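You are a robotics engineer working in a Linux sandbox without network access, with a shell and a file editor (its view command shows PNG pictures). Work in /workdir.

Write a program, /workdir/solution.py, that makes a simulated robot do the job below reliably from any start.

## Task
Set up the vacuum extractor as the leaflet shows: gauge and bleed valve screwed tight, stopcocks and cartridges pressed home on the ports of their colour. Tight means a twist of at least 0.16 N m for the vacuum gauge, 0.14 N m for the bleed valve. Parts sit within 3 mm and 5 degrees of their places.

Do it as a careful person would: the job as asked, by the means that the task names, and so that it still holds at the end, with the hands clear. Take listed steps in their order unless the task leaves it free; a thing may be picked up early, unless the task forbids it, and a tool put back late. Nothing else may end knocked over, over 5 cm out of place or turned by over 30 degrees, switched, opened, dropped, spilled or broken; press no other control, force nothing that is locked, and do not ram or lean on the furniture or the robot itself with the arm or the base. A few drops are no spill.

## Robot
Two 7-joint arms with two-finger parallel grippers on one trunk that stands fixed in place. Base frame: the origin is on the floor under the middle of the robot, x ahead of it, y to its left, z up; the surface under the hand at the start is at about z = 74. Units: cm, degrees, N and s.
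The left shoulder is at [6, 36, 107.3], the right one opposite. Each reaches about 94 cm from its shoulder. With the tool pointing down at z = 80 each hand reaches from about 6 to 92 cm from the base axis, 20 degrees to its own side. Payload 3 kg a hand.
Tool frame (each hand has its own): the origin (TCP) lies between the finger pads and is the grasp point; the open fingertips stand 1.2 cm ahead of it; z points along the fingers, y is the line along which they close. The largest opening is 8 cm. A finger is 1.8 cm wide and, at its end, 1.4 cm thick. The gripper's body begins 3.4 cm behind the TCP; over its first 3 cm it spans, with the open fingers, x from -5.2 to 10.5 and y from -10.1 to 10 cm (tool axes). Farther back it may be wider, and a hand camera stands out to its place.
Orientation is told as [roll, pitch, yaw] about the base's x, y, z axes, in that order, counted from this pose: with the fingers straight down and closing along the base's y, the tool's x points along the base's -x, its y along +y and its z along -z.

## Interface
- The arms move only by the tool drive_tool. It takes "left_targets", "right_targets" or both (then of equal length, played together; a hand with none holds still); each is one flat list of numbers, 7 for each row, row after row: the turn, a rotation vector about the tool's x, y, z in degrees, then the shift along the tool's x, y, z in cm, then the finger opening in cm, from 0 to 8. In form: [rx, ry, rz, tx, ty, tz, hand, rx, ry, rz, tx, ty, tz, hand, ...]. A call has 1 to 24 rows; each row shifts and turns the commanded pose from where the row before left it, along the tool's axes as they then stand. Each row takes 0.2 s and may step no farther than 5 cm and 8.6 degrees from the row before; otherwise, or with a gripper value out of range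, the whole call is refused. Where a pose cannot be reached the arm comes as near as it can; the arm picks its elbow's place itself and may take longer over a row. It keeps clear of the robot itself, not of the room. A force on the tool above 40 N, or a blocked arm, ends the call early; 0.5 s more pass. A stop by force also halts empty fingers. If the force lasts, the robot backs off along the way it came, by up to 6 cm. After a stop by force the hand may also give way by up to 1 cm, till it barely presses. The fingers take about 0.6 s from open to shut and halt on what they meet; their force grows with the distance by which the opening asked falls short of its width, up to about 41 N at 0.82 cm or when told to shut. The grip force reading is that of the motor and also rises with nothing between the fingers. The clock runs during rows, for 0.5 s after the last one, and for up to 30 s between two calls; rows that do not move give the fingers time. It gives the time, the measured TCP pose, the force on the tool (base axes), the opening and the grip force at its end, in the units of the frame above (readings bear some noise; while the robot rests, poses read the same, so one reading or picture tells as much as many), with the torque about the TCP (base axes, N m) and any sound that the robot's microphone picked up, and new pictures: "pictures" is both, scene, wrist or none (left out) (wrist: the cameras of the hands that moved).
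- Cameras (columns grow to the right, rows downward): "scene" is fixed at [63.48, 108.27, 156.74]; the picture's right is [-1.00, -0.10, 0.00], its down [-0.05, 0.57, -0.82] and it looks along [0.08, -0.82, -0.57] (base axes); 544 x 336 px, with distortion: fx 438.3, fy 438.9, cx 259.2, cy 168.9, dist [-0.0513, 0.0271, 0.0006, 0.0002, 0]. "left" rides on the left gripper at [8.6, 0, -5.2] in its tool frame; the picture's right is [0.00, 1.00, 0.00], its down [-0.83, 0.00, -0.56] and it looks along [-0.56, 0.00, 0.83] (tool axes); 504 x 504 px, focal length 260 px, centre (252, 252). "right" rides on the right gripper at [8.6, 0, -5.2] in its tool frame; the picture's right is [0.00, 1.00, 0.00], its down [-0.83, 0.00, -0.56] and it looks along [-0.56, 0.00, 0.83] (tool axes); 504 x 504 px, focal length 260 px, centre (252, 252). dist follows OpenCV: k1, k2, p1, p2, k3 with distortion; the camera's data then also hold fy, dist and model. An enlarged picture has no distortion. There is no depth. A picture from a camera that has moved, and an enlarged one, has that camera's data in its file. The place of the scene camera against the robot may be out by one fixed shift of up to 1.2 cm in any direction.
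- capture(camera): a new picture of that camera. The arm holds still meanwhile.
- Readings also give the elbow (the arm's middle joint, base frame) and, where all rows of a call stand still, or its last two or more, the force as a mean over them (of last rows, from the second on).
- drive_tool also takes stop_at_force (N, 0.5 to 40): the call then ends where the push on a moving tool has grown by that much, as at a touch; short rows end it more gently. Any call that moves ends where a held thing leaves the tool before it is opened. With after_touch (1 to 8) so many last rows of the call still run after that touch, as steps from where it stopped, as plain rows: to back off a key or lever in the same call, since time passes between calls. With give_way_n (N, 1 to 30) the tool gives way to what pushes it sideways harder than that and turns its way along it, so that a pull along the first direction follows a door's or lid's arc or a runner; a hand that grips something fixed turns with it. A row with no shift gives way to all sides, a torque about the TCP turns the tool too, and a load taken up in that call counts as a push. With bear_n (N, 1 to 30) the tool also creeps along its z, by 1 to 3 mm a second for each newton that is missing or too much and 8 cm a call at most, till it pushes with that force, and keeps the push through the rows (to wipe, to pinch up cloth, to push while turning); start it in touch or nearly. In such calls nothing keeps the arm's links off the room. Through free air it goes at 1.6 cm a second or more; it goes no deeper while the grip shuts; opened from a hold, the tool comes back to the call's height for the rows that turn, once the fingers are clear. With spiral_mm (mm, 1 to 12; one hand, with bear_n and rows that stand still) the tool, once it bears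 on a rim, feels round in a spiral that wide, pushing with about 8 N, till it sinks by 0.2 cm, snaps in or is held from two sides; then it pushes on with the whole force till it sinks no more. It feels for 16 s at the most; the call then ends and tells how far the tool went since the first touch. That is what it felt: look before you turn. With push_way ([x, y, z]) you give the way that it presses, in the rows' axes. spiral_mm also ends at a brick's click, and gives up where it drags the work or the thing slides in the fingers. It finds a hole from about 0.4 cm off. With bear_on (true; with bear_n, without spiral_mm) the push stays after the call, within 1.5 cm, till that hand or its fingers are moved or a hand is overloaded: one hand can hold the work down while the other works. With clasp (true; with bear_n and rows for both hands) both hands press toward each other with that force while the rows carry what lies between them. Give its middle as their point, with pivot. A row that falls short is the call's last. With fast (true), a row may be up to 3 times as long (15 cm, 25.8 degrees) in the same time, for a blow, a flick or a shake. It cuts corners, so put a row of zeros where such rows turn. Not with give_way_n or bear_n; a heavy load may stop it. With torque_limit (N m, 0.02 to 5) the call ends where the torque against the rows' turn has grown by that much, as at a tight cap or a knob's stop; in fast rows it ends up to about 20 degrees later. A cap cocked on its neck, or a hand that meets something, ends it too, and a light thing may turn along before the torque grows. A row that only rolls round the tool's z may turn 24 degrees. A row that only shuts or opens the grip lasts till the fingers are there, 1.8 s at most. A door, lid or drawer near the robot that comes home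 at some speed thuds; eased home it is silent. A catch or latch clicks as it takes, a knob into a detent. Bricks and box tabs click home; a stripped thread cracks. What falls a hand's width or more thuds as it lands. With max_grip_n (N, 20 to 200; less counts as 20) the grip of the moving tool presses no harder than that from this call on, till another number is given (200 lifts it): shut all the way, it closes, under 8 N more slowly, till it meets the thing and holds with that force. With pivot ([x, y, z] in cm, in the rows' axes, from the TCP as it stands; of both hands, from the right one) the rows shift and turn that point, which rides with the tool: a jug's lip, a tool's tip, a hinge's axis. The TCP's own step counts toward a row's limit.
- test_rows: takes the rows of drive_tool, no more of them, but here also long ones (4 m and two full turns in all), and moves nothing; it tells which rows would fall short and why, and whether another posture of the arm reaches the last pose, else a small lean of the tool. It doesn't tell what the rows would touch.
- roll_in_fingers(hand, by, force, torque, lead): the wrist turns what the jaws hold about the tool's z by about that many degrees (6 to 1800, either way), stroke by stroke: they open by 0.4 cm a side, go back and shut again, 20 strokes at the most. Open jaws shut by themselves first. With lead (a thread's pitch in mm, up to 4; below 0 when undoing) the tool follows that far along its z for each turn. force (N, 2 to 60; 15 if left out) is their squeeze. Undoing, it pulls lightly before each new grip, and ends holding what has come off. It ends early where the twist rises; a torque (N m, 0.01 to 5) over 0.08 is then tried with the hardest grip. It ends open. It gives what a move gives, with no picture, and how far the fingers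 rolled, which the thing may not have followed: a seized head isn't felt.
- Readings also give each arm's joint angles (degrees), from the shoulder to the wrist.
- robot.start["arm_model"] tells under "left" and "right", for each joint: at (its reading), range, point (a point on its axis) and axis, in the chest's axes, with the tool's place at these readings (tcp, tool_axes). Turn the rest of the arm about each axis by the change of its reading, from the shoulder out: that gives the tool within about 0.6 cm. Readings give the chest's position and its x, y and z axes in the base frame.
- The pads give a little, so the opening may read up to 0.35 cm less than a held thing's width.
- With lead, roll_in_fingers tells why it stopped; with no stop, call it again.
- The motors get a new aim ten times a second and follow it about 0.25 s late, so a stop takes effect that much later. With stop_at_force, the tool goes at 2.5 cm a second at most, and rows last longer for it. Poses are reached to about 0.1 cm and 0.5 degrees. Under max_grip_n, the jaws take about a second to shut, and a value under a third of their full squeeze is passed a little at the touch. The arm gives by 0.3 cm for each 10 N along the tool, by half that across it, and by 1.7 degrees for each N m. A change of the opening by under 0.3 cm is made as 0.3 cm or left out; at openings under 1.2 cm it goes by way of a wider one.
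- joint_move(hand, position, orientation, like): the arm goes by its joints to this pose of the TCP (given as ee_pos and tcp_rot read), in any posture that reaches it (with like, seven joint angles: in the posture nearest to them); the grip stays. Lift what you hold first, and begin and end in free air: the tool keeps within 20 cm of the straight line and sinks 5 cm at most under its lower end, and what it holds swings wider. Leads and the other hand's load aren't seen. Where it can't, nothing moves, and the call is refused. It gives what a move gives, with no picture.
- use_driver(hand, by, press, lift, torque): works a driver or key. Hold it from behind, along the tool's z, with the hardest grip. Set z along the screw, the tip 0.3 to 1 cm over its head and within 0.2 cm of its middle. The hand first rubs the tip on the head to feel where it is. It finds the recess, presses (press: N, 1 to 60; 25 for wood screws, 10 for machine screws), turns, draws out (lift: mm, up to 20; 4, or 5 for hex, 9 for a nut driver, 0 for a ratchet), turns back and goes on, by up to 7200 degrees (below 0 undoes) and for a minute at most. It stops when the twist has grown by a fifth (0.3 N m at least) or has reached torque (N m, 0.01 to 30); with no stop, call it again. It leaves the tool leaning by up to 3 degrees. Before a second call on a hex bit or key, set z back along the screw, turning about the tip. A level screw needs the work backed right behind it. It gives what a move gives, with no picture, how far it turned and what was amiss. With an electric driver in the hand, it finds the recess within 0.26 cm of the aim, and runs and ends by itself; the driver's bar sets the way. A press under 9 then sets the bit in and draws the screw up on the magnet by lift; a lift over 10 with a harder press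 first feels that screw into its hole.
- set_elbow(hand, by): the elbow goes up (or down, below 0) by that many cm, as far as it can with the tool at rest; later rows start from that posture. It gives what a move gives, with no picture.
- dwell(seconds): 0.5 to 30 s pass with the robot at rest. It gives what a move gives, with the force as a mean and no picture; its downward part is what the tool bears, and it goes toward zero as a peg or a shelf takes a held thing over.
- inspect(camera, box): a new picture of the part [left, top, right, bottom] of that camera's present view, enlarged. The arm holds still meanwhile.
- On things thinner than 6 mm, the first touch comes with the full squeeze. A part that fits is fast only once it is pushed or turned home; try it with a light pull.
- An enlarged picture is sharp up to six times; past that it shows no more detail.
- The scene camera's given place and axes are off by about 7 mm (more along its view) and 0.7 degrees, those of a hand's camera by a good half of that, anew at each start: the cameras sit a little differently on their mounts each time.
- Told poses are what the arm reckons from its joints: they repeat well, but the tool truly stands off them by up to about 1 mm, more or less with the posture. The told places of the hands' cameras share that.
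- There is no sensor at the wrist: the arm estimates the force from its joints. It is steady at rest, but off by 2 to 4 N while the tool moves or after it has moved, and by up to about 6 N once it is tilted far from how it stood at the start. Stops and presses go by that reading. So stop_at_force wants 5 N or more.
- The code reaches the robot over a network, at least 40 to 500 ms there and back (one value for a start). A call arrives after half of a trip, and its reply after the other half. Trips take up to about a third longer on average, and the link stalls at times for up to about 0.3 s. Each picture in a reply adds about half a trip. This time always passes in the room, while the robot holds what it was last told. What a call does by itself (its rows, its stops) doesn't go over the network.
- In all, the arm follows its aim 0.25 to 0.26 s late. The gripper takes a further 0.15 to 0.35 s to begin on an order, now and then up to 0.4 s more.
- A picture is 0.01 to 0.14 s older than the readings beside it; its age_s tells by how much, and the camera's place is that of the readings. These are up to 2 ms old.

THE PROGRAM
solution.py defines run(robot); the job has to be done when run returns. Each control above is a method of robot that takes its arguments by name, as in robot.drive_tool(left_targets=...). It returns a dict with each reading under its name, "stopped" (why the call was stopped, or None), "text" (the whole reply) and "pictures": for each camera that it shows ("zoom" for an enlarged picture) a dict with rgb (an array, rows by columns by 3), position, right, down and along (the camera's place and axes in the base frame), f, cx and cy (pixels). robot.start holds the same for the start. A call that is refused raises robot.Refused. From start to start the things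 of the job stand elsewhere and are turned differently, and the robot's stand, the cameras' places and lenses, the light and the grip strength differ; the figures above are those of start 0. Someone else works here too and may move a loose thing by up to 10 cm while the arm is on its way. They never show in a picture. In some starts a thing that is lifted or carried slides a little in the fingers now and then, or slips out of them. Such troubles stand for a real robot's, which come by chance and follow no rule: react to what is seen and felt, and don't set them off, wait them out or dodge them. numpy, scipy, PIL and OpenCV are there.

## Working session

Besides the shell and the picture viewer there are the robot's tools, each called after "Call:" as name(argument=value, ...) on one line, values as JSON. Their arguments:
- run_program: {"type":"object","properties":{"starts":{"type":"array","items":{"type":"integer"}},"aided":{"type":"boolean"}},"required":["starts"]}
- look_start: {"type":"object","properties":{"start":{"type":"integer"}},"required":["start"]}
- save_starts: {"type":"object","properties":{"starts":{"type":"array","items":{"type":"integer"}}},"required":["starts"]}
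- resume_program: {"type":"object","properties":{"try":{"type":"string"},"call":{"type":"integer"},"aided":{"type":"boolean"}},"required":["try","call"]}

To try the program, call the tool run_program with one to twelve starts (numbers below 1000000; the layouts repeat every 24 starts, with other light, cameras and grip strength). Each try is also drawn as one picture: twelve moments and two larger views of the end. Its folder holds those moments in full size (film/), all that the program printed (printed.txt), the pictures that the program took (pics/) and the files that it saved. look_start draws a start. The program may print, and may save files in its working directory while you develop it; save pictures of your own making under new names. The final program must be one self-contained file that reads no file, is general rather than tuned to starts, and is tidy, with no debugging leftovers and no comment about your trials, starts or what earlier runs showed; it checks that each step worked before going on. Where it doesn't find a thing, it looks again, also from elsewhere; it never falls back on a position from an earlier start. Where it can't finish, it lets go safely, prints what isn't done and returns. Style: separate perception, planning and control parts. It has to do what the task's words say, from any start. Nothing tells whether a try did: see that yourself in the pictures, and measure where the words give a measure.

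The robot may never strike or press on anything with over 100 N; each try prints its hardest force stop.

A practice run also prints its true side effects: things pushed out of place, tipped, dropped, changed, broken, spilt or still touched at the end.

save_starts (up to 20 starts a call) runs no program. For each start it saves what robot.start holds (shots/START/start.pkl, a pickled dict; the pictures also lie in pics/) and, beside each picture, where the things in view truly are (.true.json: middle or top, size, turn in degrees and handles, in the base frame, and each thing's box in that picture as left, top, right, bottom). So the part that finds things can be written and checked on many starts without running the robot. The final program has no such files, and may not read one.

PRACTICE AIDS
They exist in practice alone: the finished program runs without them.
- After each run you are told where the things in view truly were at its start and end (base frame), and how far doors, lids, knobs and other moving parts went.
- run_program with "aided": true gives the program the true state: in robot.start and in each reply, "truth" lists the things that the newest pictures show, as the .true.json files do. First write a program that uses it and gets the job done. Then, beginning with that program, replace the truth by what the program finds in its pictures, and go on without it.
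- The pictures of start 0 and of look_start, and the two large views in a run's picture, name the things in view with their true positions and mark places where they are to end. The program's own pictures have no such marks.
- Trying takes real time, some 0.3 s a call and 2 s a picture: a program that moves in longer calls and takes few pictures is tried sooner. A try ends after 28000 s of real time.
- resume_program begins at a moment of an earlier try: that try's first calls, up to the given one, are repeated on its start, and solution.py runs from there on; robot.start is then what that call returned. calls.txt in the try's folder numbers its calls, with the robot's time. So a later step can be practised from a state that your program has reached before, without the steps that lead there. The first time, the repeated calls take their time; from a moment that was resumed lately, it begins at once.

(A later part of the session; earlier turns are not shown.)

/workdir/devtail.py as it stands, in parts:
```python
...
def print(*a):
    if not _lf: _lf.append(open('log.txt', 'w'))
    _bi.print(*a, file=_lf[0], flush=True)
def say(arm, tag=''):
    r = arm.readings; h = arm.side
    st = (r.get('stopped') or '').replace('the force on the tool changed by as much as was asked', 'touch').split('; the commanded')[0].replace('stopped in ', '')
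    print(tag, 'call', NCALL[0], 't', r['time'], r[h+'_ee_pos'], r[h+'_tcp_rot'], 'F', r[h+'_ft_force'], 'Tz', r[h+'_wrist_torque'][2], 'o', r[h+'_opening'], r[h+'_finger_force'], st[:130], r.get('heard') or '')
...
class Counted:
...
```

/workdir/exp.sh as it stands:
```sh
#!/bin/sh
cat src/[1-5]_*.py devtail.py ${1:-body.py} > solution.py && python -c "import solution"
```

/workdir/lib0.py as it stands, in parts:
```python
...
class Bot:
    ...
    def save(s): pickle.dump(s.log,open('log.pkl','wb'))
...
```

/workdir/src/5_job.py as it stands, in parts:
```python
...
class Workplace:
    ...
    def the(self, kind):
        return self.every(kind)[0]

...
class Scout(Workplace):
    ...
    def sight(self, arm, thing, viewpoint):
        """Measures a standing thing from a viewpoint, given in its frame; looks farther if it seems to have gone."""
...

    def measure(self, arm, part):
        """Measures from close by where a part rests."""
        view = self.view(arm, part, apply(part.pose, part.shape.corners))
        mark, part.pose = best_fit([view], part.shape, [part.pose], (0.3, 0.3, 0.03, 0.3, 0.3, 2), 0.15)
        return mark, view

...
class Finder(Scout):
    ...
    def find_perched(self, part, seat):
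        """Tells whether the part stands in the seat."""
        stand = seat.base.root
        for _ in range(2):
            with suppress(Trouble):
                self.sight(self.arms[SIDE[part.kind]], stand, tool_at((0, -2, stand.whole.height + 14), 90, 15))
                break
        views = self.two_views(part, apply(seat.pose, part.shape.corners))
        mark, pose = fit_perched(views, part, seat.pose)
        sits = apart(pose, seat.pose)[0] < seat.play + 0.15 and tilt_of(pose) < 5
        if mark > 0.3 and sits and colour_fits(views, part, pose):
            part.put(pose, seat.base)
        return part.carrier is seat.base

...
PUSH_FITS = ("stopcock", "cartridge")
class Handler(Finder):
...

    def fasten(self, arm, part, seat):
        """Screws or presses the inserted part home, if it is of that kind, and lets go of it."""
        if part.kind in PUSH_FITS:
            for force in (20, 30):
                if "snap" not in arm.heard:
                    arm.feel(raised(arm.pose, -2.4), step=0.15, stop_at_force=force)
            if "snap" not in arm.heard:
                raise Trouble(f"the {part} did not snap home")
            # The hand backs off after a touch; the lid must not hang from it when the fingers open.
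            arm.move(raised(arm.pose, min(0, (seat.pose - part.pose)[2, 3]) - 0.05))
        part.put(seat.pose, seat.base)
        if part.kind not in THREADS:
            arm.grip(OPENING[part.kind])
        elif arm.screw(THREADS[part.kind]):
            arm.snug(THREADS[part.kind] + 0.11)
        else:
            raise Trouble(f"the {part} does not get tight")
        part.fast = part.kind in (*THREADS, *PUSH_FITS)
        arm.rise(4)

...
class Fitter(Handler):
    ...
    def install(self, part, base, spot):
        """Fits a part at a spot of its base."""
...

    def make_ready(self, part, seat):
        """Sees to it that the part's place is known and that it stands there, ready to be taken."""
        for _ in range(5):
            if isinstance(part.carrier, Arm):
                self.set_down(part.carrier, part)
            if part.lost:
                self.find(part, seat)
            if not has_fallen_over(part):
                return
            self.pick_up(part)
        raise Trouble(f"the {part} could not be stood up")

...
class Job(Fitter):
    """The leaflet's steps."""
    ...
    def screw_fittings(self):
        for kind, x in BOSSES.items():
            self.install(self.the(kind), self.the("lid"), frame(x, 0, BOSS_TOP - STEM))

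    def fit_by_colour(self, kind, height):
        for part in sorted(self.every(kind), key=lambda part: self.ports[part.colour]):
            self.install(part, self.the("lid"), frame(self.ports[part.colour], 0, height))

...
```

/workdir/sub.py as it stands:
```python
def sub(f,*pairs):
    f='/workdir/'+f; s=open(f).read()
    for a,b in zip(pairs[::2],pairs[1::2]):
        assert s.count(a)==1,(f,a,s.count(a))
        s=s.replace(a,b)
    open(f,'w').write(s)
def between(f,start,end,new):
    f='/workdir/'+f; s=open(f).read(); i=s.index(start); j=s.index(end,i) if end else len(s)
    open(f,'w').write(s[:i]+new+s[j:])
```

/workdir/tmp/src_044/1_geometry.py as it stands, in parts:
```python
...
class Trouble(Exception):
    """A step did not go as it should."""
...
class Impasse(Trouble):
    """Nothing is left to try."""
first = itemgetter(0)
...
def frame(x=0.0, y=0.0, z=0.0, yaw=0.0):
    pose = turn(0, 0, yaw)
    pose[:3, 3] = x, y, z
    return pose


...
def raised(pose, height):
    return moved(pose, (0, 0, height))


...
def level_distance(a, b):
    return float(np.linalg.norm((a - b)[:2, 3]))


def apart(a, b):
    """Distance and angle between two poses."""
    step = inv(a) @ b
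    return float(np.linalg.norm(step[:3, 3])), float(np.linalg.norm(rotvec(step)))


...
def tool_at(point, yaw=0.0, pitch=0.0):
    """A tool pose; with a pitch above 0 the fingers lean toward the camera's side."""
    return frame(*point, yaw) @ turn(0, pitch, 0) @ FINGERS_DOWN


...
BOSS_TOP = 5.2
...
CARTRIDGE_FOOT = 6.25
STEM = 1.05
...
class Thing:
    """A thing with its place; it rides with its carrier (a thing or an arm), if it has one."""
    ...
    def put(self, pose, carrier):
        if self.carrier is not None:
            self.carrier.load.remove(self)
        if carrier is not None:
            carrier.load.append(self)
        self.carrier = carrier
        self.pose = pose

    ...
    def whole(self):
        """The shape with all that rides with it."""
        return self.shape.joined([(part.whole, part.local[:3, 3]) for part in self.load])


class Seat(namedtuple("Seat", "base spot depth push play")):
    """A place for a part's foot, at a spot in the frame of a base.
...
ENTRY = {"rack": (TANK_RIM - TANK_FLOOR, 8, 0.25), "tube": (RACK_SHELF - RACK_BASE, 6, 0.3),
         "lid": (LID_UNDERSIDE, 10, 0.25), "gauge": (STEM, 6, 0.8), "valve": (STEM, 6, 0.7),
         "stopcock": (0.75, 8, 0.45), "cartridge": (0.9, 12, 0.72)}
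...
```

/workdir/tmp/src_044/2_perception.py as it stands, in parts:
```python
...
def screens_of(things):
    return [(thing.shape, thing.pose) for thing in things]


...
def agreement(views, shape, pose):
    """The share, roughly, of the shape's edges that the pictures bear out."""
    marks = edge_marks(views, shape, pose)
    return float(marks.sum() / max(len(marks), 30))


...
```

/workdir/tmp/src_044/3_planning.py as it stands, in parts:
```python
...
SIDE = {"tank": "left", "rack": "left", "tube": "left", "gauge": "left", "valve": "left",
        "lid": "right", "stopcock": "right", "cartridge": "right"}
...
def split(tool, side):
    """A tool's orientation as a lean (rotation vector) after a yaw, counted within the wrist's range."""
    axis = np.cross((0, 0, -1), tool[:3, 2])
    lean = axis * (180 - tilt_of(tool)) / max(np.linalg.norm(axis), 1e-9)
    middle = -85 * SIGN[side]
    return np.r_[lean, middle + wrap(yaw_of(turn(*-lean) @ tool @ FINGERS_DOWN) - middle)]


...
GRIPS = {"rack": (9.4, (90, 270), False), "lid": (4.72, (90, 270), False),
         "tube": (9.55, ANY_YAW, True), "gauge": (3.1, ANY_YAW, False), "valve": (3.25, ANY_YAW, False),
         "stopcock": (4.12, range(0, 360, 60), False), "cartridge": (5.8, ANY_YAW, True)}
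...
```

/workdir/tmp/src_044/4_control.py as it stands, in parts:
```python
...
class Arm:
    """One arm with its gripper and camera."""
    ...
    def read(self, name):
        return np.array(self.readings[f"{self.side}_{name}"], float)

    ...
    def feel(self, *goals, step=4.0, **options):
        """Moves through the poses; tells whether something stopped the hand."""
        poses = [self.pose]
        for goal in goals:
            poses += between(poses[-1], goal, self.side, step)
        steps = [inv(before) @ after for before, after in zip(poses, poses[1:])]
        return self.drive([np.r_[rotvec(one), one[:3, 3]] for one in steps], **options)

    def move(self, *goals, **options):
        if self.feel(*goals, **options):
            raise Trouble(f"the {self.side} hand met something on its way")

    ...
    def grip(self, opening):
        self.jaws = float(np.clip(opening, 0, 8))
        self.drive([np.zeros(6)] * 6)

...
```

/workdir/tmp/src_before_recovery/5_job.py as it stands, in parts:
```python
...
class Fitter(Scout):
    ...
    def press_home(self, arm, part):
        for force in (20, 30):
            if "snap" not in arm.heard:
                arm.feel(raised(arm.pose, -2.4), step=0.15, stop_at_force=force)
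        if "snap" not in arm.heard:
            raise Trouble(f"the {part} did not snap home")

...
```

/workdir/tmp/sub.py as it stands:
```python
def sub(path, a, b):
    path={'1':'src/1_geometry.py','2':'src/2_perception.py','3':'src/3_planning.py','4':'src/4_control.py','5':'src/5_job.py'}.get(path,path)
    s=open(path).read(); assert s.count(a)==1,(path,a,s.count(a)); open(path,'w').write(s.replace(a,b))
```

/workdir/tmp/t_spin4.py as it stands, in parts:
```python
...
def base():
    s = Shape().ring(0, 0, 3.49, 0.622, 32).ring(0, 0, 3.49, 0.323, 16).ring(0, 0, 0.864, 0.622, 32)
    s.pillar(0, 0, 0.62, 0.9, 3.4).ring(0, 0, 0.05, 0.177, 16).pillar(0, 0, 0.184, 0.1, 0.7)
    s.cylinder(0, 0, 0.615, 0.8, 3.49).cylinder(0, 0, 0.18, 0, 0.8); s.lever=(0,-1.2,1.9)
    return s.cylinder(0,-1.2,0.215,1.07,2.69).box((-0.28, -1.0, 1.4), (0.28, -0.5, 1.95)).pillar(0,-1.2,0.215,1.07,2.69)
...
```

View /workdir/tmp/m.png

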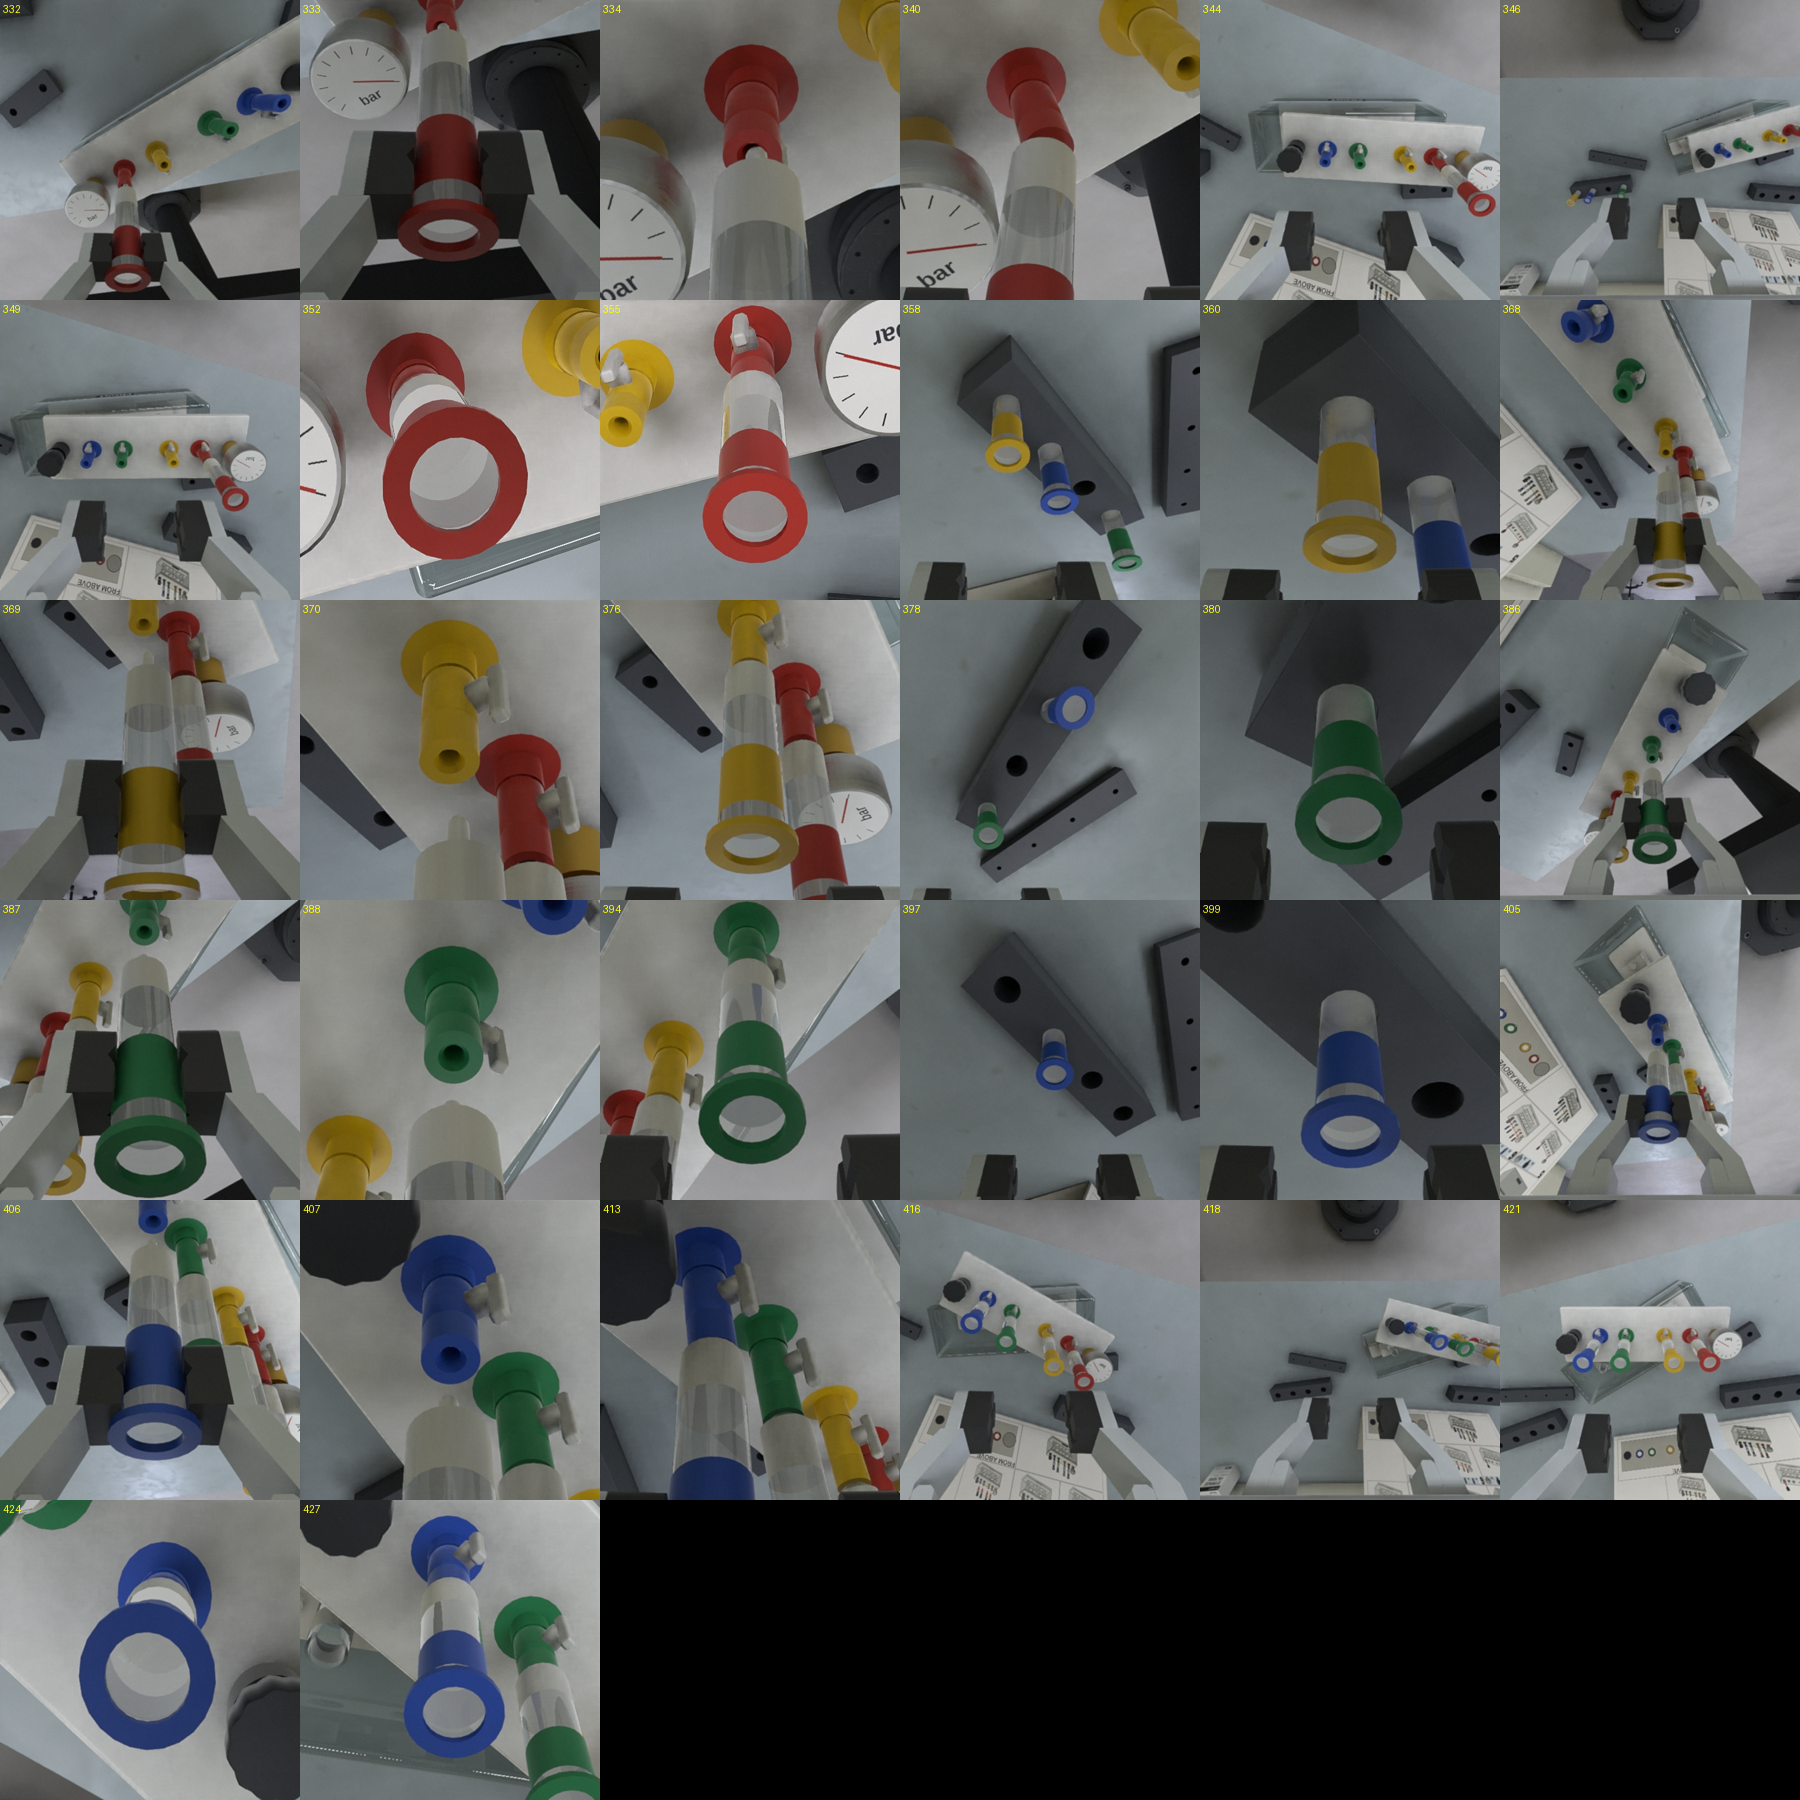

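```bash
cd /workdir && cat > tmp/b5.py <<'E'

def run(robot):
    J = Job(Counted(robot)); arm = J.arms['right']
    def show(tag):
        say(arm, tag)
        T = {}
        for cam in ('scene', 'right'):
            r = robot.capture(camera=cam)
            for t in r.get('truth', []): T[t['name']] = t
        for n in ('extractor lid', 'extractor tank', 'red extraction cartridge', 'red stopcock'):
            if n in T: print('     ', n, T[n]['centre'], T[n]['yaw'], T[n]['tilt'])
        robot.inspect(camera='right', box=[152, 252, 352, 452])
    print(robot.start['text'][:900])
    show('start')
E
./exp.sh tmp/b5.py
```

```text
(no output)
```

Call:
resume_program(try="045_start195", call=294, aided=true)

```text
start 195: the program ran to its end; ended at 712 s after 3 calls; force stops 0; side effects: vm cartridge red is still touched; picture: runs/046_start195/film.png
truly, at the start (base frame, cm): extractor tank middle [74.7, 7.0, 79.8], turned -58.0 degrees; collection rack middle [61.7, 39.4, 79.0], turned -92.0 degrees; collection tube middle [85.0, 39.9, 79.3], turned -95.0 degrees; collection tube middle [84.6, 35.4, 79.3], turned -95.0 degrees; collection tube middle [84.1, 30.9, 79.3], turned -95.0 degrees; collection tube middle [83.7, 26.4, 79.3], turned -95.0 degrees; extractor lid middle [59.0, -20.7, 76.6], turned -94.0 degrees; vacuum gauge middle [70.7, 31.5, 76.5], turned -68.0 degrees; bleed valve middle [72.9, 25.9, 76.4], turned -68.0 degrees; red stopcock middle [72.8, -17.6, 76.3], turned -102.0 degrees; yellow stopcock middle [74.6, -8.8, 76.3], turned -102.0 degrees; green stopcock middle [71.8, -22.0, 76.3], turned -102.0 degrees; blue stopcock middle [73.7, -13.2, 76.3], turned -102.0 degrees; red extraction cartridge middle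 [81.4, -18.3, 78.2], turned -82.0 degrees; yellow extraction cartridge middle [82.6, -27.2, 78.2], turned -82.0 degrees; green extraction cartridge middle [80.8, -13.8, 78.2], turned -82.0 degrees
truly, at the end (base frame, cm): extractor tank middle [64.9, 9.8, 79.8], turned -70.0 degrees; collection rack middle [64.9, 9.8, 80.0], turned -70.0 degrees; collection tube middle [63.9, 12.4, 80.2], turned -100.0 degrees; collection tube middle [65.9, 7.2, 80.2], turned -70.0 degrees; collection tube middle [62.7, 16.0, 80.2], turned -60.0 degrees; collection tube middle [67.1, 3.5, 80.2], turned -60.0 degrees; extractor lid middle [65.0, 9.8, 86.1], turned -70.0 degrees; vacuum gauge middle [61.5, 19.6, 89.6], turned -70.0 degrees; bleed valve middle [68.5, 0.0, 89.3], turned -30.0 degrees; red stopcock middle [62.4, 15.9, 88.9], turned -70.0 degrees; yellow stopcock middle [63.7, 12.3, 88.9], turned -70.0 degrees; green stopcock middle [65.6, 7.1, 88.8], turned -71.0 degrees; blue stopcock middle [66.9, 3.5, 88.7], turned -70.0 degrees; red extraction cartridge middle [62.8, 16.0, 93.5], turned -18.0 degrees; yellow extraction cartridge middle [82.6, -27.2, 78.2], turned -82.0 degrees; green extraction cartridge middle [80.7, -13.8, 78.2], turned -82.0 degrees
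```

```bash
cd /workdir && cat runs/046_start195/log.txt; ls runs/046_start195/pics
```

```text
time: 711.6
left_ee_pos: [51.96, 41.95, 110.03]
left_tcp_rot: [0.2, 0.1, -30.1]
left_ft_force: [1.2, -0.1, 0.6]
left_wrist_torque: [0.2, 0.25, -0.04]
left_opening: 3.92
left_finger_force: 0.0
left_joint angles: [-2.3, -15.8, -4.7, 131.5, -1.6, 64.3, -36.2]
left_elbow: [5.31, 36.61, 139.89]
right_ee_pos: [63.08, 15.99, 96.43]
right_tcp_rot: [0.5, 0.8, 169.4]
right_ft_force: [-0.5, -1.4, -2.5]
right_wrist_torque: [0.08, -0.18, -0.04]
right_opening: 1.47
right_finger_force: 24.8
right_joint angles: [28.5, 52.0, 24.9, 58.7, -21.2, 73.1, -118.6]
right_elbow: [30.28, -18.91, 120.9]
right joints allow a turn about the tool's z of: [250.0, -90.0]
chest position: [-0.01, 0.01, 107.31]
chest axes: [[1.0, 0.0, -0.0001], [0.0, 1.0, 0.0], [0.0001, 0.0, 1.0]]
heard: snap
stopped in row 5 (right hand): the force on the tool changed by as much as was asked; the commanded pose now lies on the row's line,
start call 0 t 711.6 [63.08, 15.99, 96.43] [0.5, 0.8, 169.4] F [-0.5, -1.4, -2.5] Tz -0.04 o 1.47 24.8 row 5 (right hand): touch snap
      extractor lid [65.0, 9.8, 86.1] -70.0 1
      extractor tank [64.9, 9.8, 79.8] -70.0 0
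      red extraction cartridge [62.8, 16.0, 93.5] -18.0 0
      red stopcock [62.4, 15.9, 88.9] -70.0 1
338_scene.json
338_scene.png
339_right.json
339_right.png
340_zoom.json
340_zoom.png
```

Call:
resume_program(try="045_start195", call=296, aided=true)

```text
start 195: the program ran to its end; ended at 715 s after 3 calls; force stops 0; side effects: vm cartridge red is still touched; picture: runs/047_start195/film.png
truly, at the start (base frame, cm): extractor tank middle [74.7, 7.0, 79.8], turned -58.0 degrees; collection rack middle [61.7, 39.4, 79.0], turned -92.0 degrees; collection tube middle [85.0, 39.9, 79.3], turned -95.0 degrees; collection tube middle [84.6, 35.4, 79.3], turned -95.0 degrees; collection tube middle [84.1, 30.9, 79.3], turned -95.0 degrees; collection tube middle [83.7, 26.4, 79.3], turned -95.0 degrees; extractor lid middle [59.0, -20.7, 76.6], turned -94.0 degrees; vacuum gauge middle [70.7, 31.5, 76.5], turned -68.0 degrees; bleed valve middle [72.9, 25.9, 76.4], turned -68.0 degrees; red stopcock middle [72.8, -17.6, 76.3], turned -102.0 degrees; yellow stopcock middle [74.6, -8.8, 76.3], turned -102.0 degrees; green stopcock middle [71.8, -22.0, 76.3], turned -102.0 degrees; blue stopcock middle [73.7, -13.2, 76.3], turned -102.0 degrees; red extraction cartridge middle [81.4, -18.3, 78.2], turned -82.0 degrees; yellow extraction cartridge middle [82.6, -27.2, 78.2], turned -82.0 degrees; green extraction cartridge middle [80.8, -13.8, 78.2], turned -82.0 degrees
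truly, at the end (base frame, cm): extractor tank middle [64.9, 9.8, 79.8], turned -70.0 degrees; collection rack middle [64.9, 9.8, 80.0], turned -70.0 degrees; extractor lid middle [65.0, 9.9, 86.0], turned -70.0 degrees; vacuum gauge middle [61.5, 19.7, 89.4], turned -70.0 degrees; bleed valve middle [68.5, 0.1, 89.3], turned -30.0 degrees; red stopcock middle [62.4, 16.0, 88.7], turned -70.0 degrees; yellow stopcock middle [63.7, 12.4, 88.7], turned -70.0 degrees; green stopcock middle [65.6, 7.1, 88.7], turned -71.0 degrees; blue stopcock middle [66.9, 3.5, 88.7], turned -70.0 degrees; red extraction cartridge middle [62.9, 16.4, 93.3], turned -18.0 degrees; yellow extraction cartridge middle [82.6, -27.2, 78.2], turned -82.0 degrees; green extraction cartridge middle [80.7, -13.8, 78.2], turned -82.0 degrees; blue extraction cartridge middle [82.0, -22.7, 78.2], turned -82.0 degrees; gauge block middle [71.8, 28.7, 74.8], turned -68.0 degrees; collection tube block middle [84.4, 33.2, 75.7], turned -95.0 degrees; leaflet middle [100.5, 18.0, 87.3], turned -94.0 degrees
```

```bash
cd /workdir && grep -E "right_|start|  |heard|stopped" runs/047_start195/log.txt; ls runs/047_start195/pics; python - <<'E'
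from PIL import Image
import glob
fs = [glob.glob('runs/046_start195/pics/*zoom.png')[0], glob.glob('runs/047_start195/pics/*zoom.png')[0], glob.glob('runs/047_start195/pics/*right.png')[0]]
im = Image.new('RGB', (1500, 500))
for i,f in enumerate(fs): im.paste(Image.open(f).convert('RGB').resize((500,500)), (500*i, 0))
im.save('tmp/m.png')
E
```

```text
right_ee_pos: [63.09, 16.03, 96.22]
right_tcp_rot: [0.3, 0.7, 169.4]
right_ft_force: [-1.8, -2.3, -1.1]
right_mean force: [-1.74, -2.12, -0.91]
right_wrist_torque: [0.22, -0.23, 0.01]
right_opening: 2.95
right_finger_force: 0.0
right_joint angles: [28.4, 52.0, 24.9, 59.0, -21.2, 72.7, -118.6]
right_elbow: [30.3, -18.91, 120.88]
start call 0 t 714.5 [63.09, 16.03, 96.22] [0.3, 0.7, 169.4] F [-1.8, -2.3, -1.1] Tz 0.01 o 2.95 0.0  
      extractor lid [65.0, 9.9, 86.0] -70.0 1
      extractor tank [64.9, 9.8, 79.8] -70.0 0
      red extraction cartridge [62.9, 16.4, 93.3] -18.0 5
      red stopcock [62.4, 16.0, 88.7] -70.0 1
341_scene.json
341_scene.png
342_right.json
342_right.png
343_zoom.json
343_zoom.png
```

View /workdir/tmp/m.png

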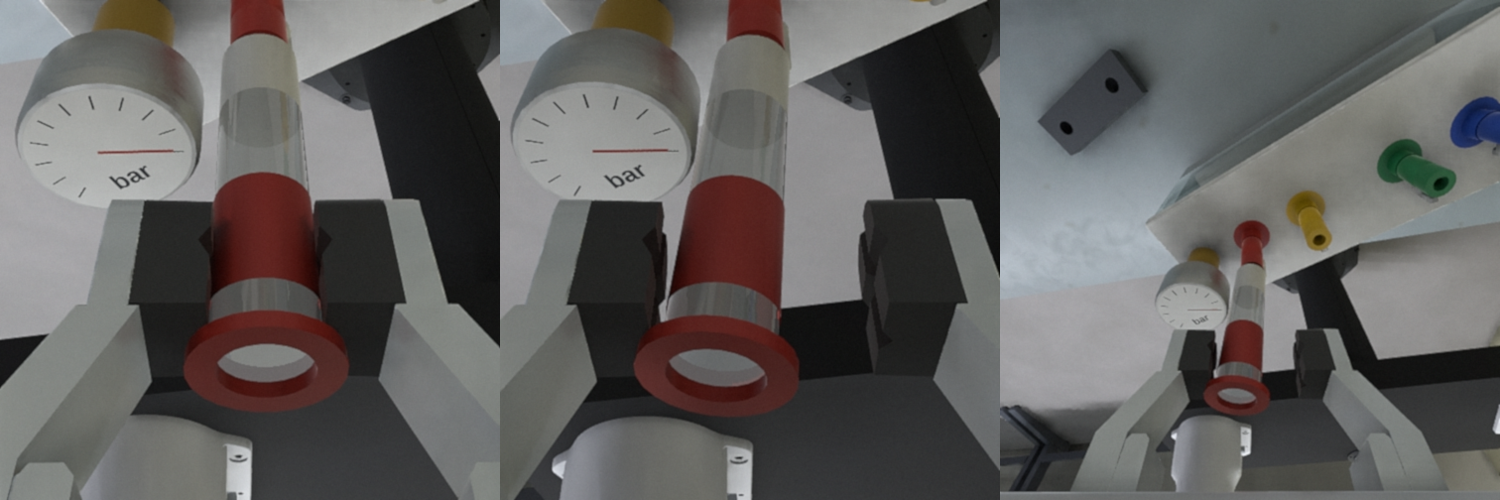

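```bash
cd /workdir && cat > tmp/mont.py <<'E'
import sys, glob
from PIL import Image, ImageDraw
run, lo, hi = sys.argv[1], int(sys.argv[2]), int(sys.argv[3]); W = int(sys.argv[4]) if len(sys.argv) > 4 else 250; cols = 1750 // W
fs = [f for f in sorted(glob.glob(f'runs/{run}/pics/*.png')) if lo <= int(f.split('/')[-1].split('_')[0]) <= hi]
im = Image.new('RGB', (W*cols, W*((len(fs)+cols-1)//cols)))
for i,f in enumerate(fs):
    p = Image.open(f).convert('RGB').resize((W,W)); ImageDraw.Draw(p).text((3,3), f.split('/')[-1][:3], fill=(255,255,0)); im.paste(p, (W*(i%cols), W*(i//cols)))
im.save('tmp/m.png')
E
grep -n roll runs/045_start197/calls.txt | tr '\n' ';'; echo; ls runs/045_start197/pics | grep png | cut -c1-3 | tr '\n' ' '; cp tmp/mont.py mont.py; python mont.py 045_start197 185 285
```

```text
252:252 689.8 s roll_in_fingers;253:253 747.4 s roll_in_fingers;274:274 852.3 s roll_in_fingers;275:275 874.1 s roll_in_fingers;
000 000 000 004 007 010 013 015 018 021 024 026 029 033 036 039 042 044 047 050 053 056 068 071 073 080 083 092 094 097 104 105 106 112 114 116 123 124 125 131 134 136 143 144 145 150 153 155 161 163 164 169 173 175 182 184 192 195 197 209 213 216 218 222 225 229 231 235 240 249 253 255 258 264 267 268 275 278 281 284 286 292 293 294 306 308 310 316 317 318 330 333 336 342 343 344 351 353 355 361 362 363 371 373 375 381 382 383 391 393 395 401 402 403 410 412 414 420 421 423 429 431 433 439 440 441 447 450 452 459 460 461 467 469 471 477 478 479 485 
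```

View /workdir/tmp/m.png

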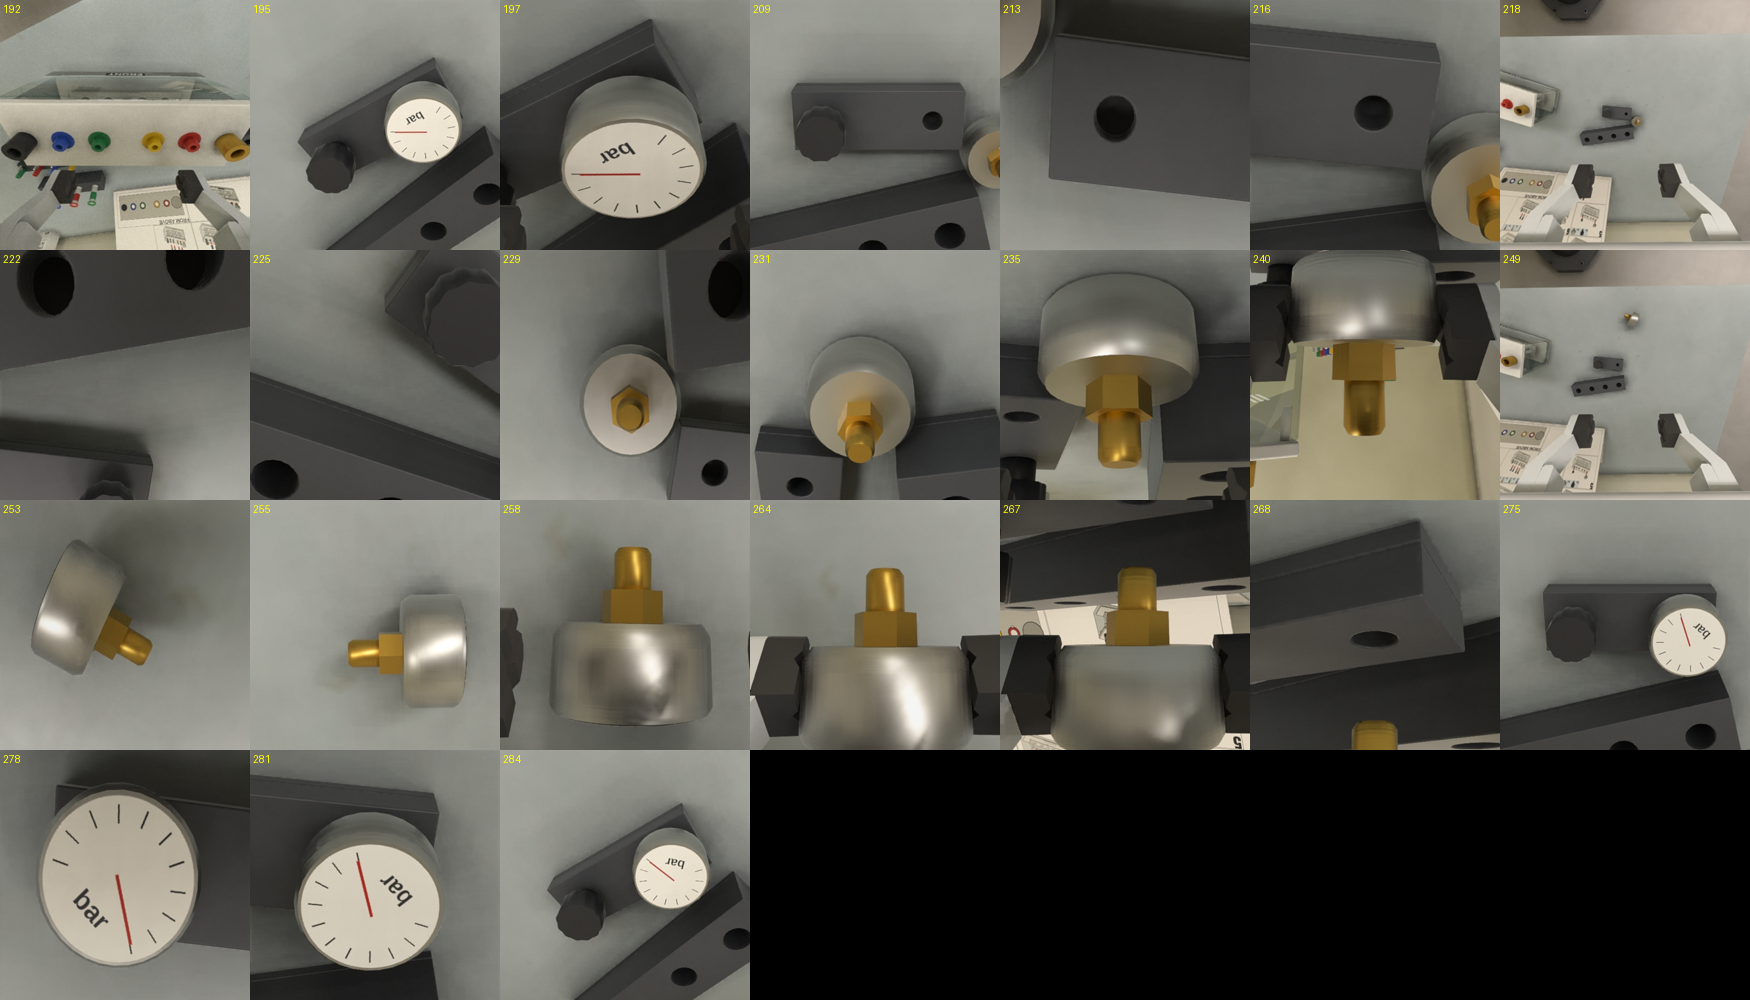

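```bash
cd /workdir && python mont.py 045_start193 66 160
```

```text
(no output)
```

View /workdir/tmp/m.png

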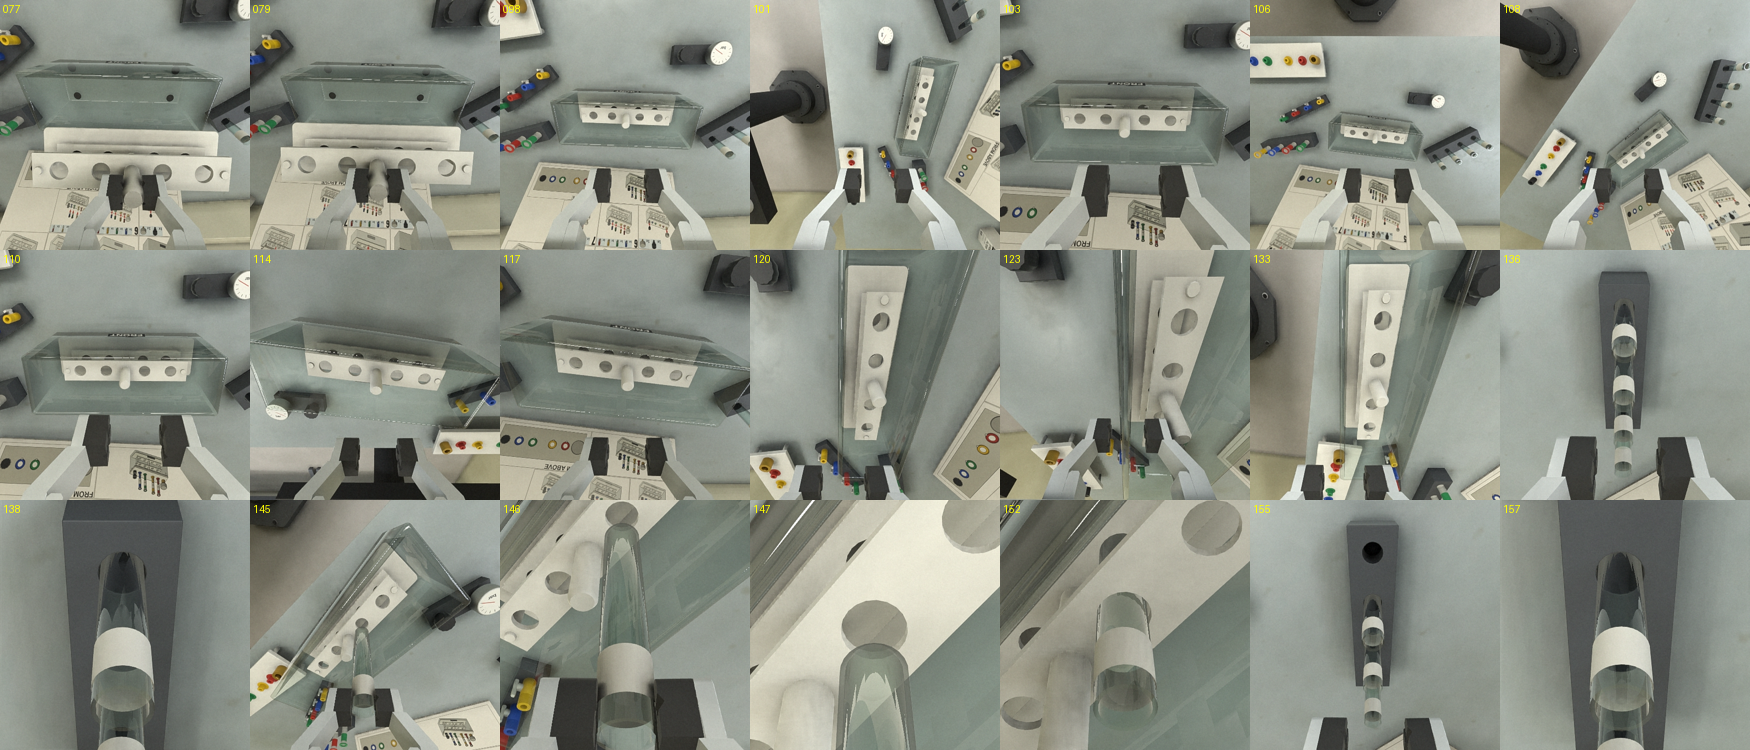

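```bash
cd /workdir && python mont.py 045_start193 50 100 340; sed -n 45,95p runs/045_start193/calls.txt | awk '{printf "%s:%s:%s ", $1,$2,substr($4,1,1)}'
```

```text
45:128.2:d 46:128.7:i 47:131.4:d 48:131.9:i 49:135.2:d 50:140.9:d 51:142.7:d 52:145.4:d 53:147.8:d 54:149.6:d 55:151.8:d 56:154.0:d 57:154.4:i 58:157.1:d 59:157.6:i 60:167.9:d 61:169.1:d 62:171.2:d 63:172.6:d 64:173.7:d 65:179.2:d 66:181.0:d 67:183.3:d 68:185.6:d 69:188.6:d 70:190.7:d 71:192.6:d 72:195.1:d 73:196.6:d 74:197.8:d 75:198.3:i 76:203.1:d 77:203.6:i 78:211.1:d 79:211.5:i 80:214.9:d 81:215.4:i 82:219.8:d 83:220.3:i 84:224.7:d 85:225.2:i 86:232.3:d 87:234.4:d 88:234.9:i 89:240.9:d 90:242.6:d 91:243.1:i 92:252.1:d 93:252.5:i 94:254.8:d 95:256.9:d 
```

View /workdir/tmp/m.png

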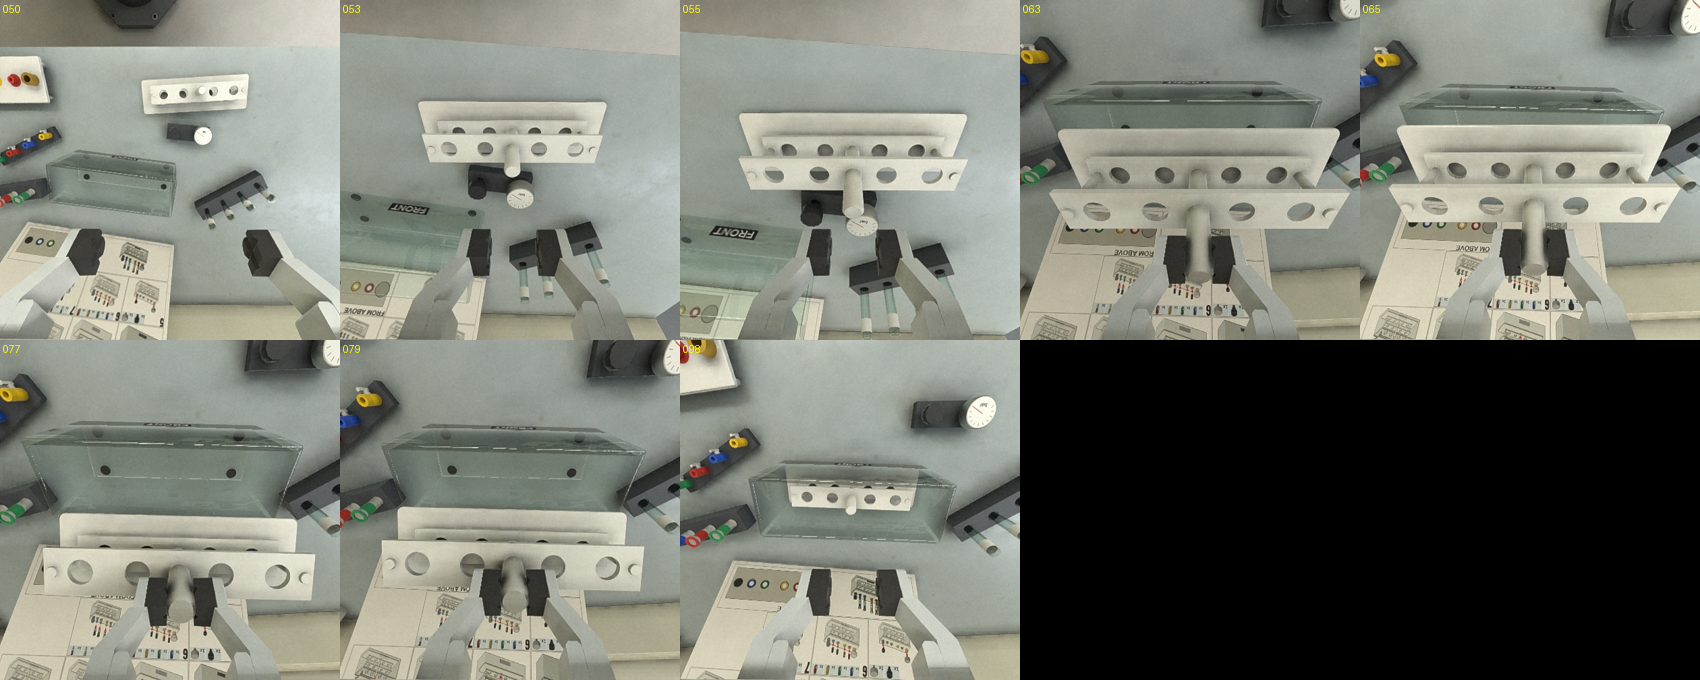

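```bash
cd /workdir && python - <<'E'
exec(open('tmp/sub.py').read())
sub('5', '''    def fasten(self, arm, part, seat):
        """Screws or presses the inserted part home, if it is of that kind, and lets go of it."""
        if part.kind in PUSH_FITS:
            for force in (20, 30):
                if "snap" not in arm.heard:
                    arm.feel(raised(arm.pose, -2.4), step=0.15, stop_at_force=force)
            if "snap" not in arm.heard:
                raise Trouble(f"the {part} did not snap home")
            # The hand backs off after a touch; the lid must not hang from it when the fingers open.
            arm.move(raised(arm.pose, min(0, (seat.pose - part.pose)[2, 3]) - 0.05))
        part.put(seat.pose, seat.base)
''', '''    def press_home(self, arm, part, seat):
        for force in (20, 30):
            if "snap" not in arm.heard:
                arm.feel(raised(arm.pose, -2.4), step=0.15, stop_at_force=force)
        if "snap" not in arm.heard:
            raise Trouble(f"the {part} did not snap home")
        # The hand backs off after a touch; the lid must not hang from it when the fingers open.
        arm.feel(raised(arm.pose, min(0, (seat.pose - part.pose)[2, 3]) - 0.05))
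        # A flange that has slid down onto the pads would stay hooked on one, so they go down loosely first.
        slide = (arm.pose - seat.pose)[2, 3] - GRIPS[part.kind][0]
        if slide > 0.15:
            arm.grip(arm.opening + 0.4)
            arm.feel(raised(arm.pose, -slide), step=0.2)

    def fasten(self, arm, part, seat):
        """Screws or presses the inserted part home, if it is of that kind, and lets go of it."""
        if part.kind in PUSH_FITS:
            self.press_home(arm, part, seat)
        part.put(seat.pose, seat.base)
''')
sub('5', '''    def measure(self, arm, part):
        """Measures from close by where a part rests."""
''', '''    def sight_from_above(self, arm, thing):
        return self.sight(arm, thing, tool_at((0, -2, thing.whole.height + 14), 90, 15))

    def measure(self, arm, part):
        """Measures from close by where a part rests."""
''')
sub('5', '''        stand = seat.base.root
        for _ in range(2):
            with suppress(Trouble):
                self.sight(self.arms[SIDE[part.kind]], stand, tool_at((0, -2, stand.whole.height + 14), 90, 15))
''', '''        for _ in range(2):
            with suppress(Trouble):
                self.sight_from_above(self.arms[SIDE[part.kind]], seat.base.root)
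''')
sub('5', '''    def make_ready(self, part, seat):
''', '''    def mount(self, part, x, height):
        """Fits a part on the lid; if that then stands elsewhere, makes sure that the tank has gone with it."""
        tank, lid = self.the("tank"), self.the("lid")
        before = tank.pose
        self.install(part, lid, frame(x, 0, height))
        if level_distance(before, tank.pose) > 0.8 or apart(before, tank.pose)[1] > 4:
            view = self.sight_from_above(self.arms[SIDE[part.kind]], tank)
            view.screens += screens_of(lid.family)
            if agreement([view], tank.shape, before) > agreement([view], tank.shape, tank.pose):
                raise Impasse("the lid has come off the tank")

    def make_ready(self, part, seat):
''')
sub('5', 'self.install(self.the(kind), self.the("lid"), frame(x, 0, BOSS_TOP - STEM))', 'self.mount(self.the(kind), x, BOSS_TOP - STEM)')
sub('5', 'self.install(part, self.the("lid"), frame(self.ports[part.colour], 0, height))', 'self.mount(part, self.ports[part.colour], height)')
E
cat > tmp/b5.py <<'E'

def run(robot):
    J = Job(Counted(robot)); arm = J.arms['right']
    def show(tag):
        say(arm, tag)
        T = {}
        for cam in ('scene', 'right'):
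            r = robot.capture(camera=cam)
            for t in r.get('truth', []): T[t['name']] = t
        print('     ', [(T[n]['centre'], T[n]['yaw'], T[n]['tilt']) for n in ('extractor lid', 'red extraction cartridge') if n in T])
    _d = Arm.drive
    def d(self, rows, **o):
        r = _d(self, rows, **o); show('after %d rows' % len(rows)); return r
    Arm.drive = d
    lid = Thing('lid', frame(65, 9.8, 83.3, -70)); seat = Seat(lid, frame(-6.6, 0, CARTRIDGE_FOOT), *ENTRY['cartridge'])
    part = Thing('cartridge', raised(seat.pose, 0.16), arm); arm.jaws, arm.width, arm.heard = 0, 1.47, 'snap'
    J.fasten(arm, part, seat)
E
./exp.sh tmp/b5.py
```

```text
(no output)
```

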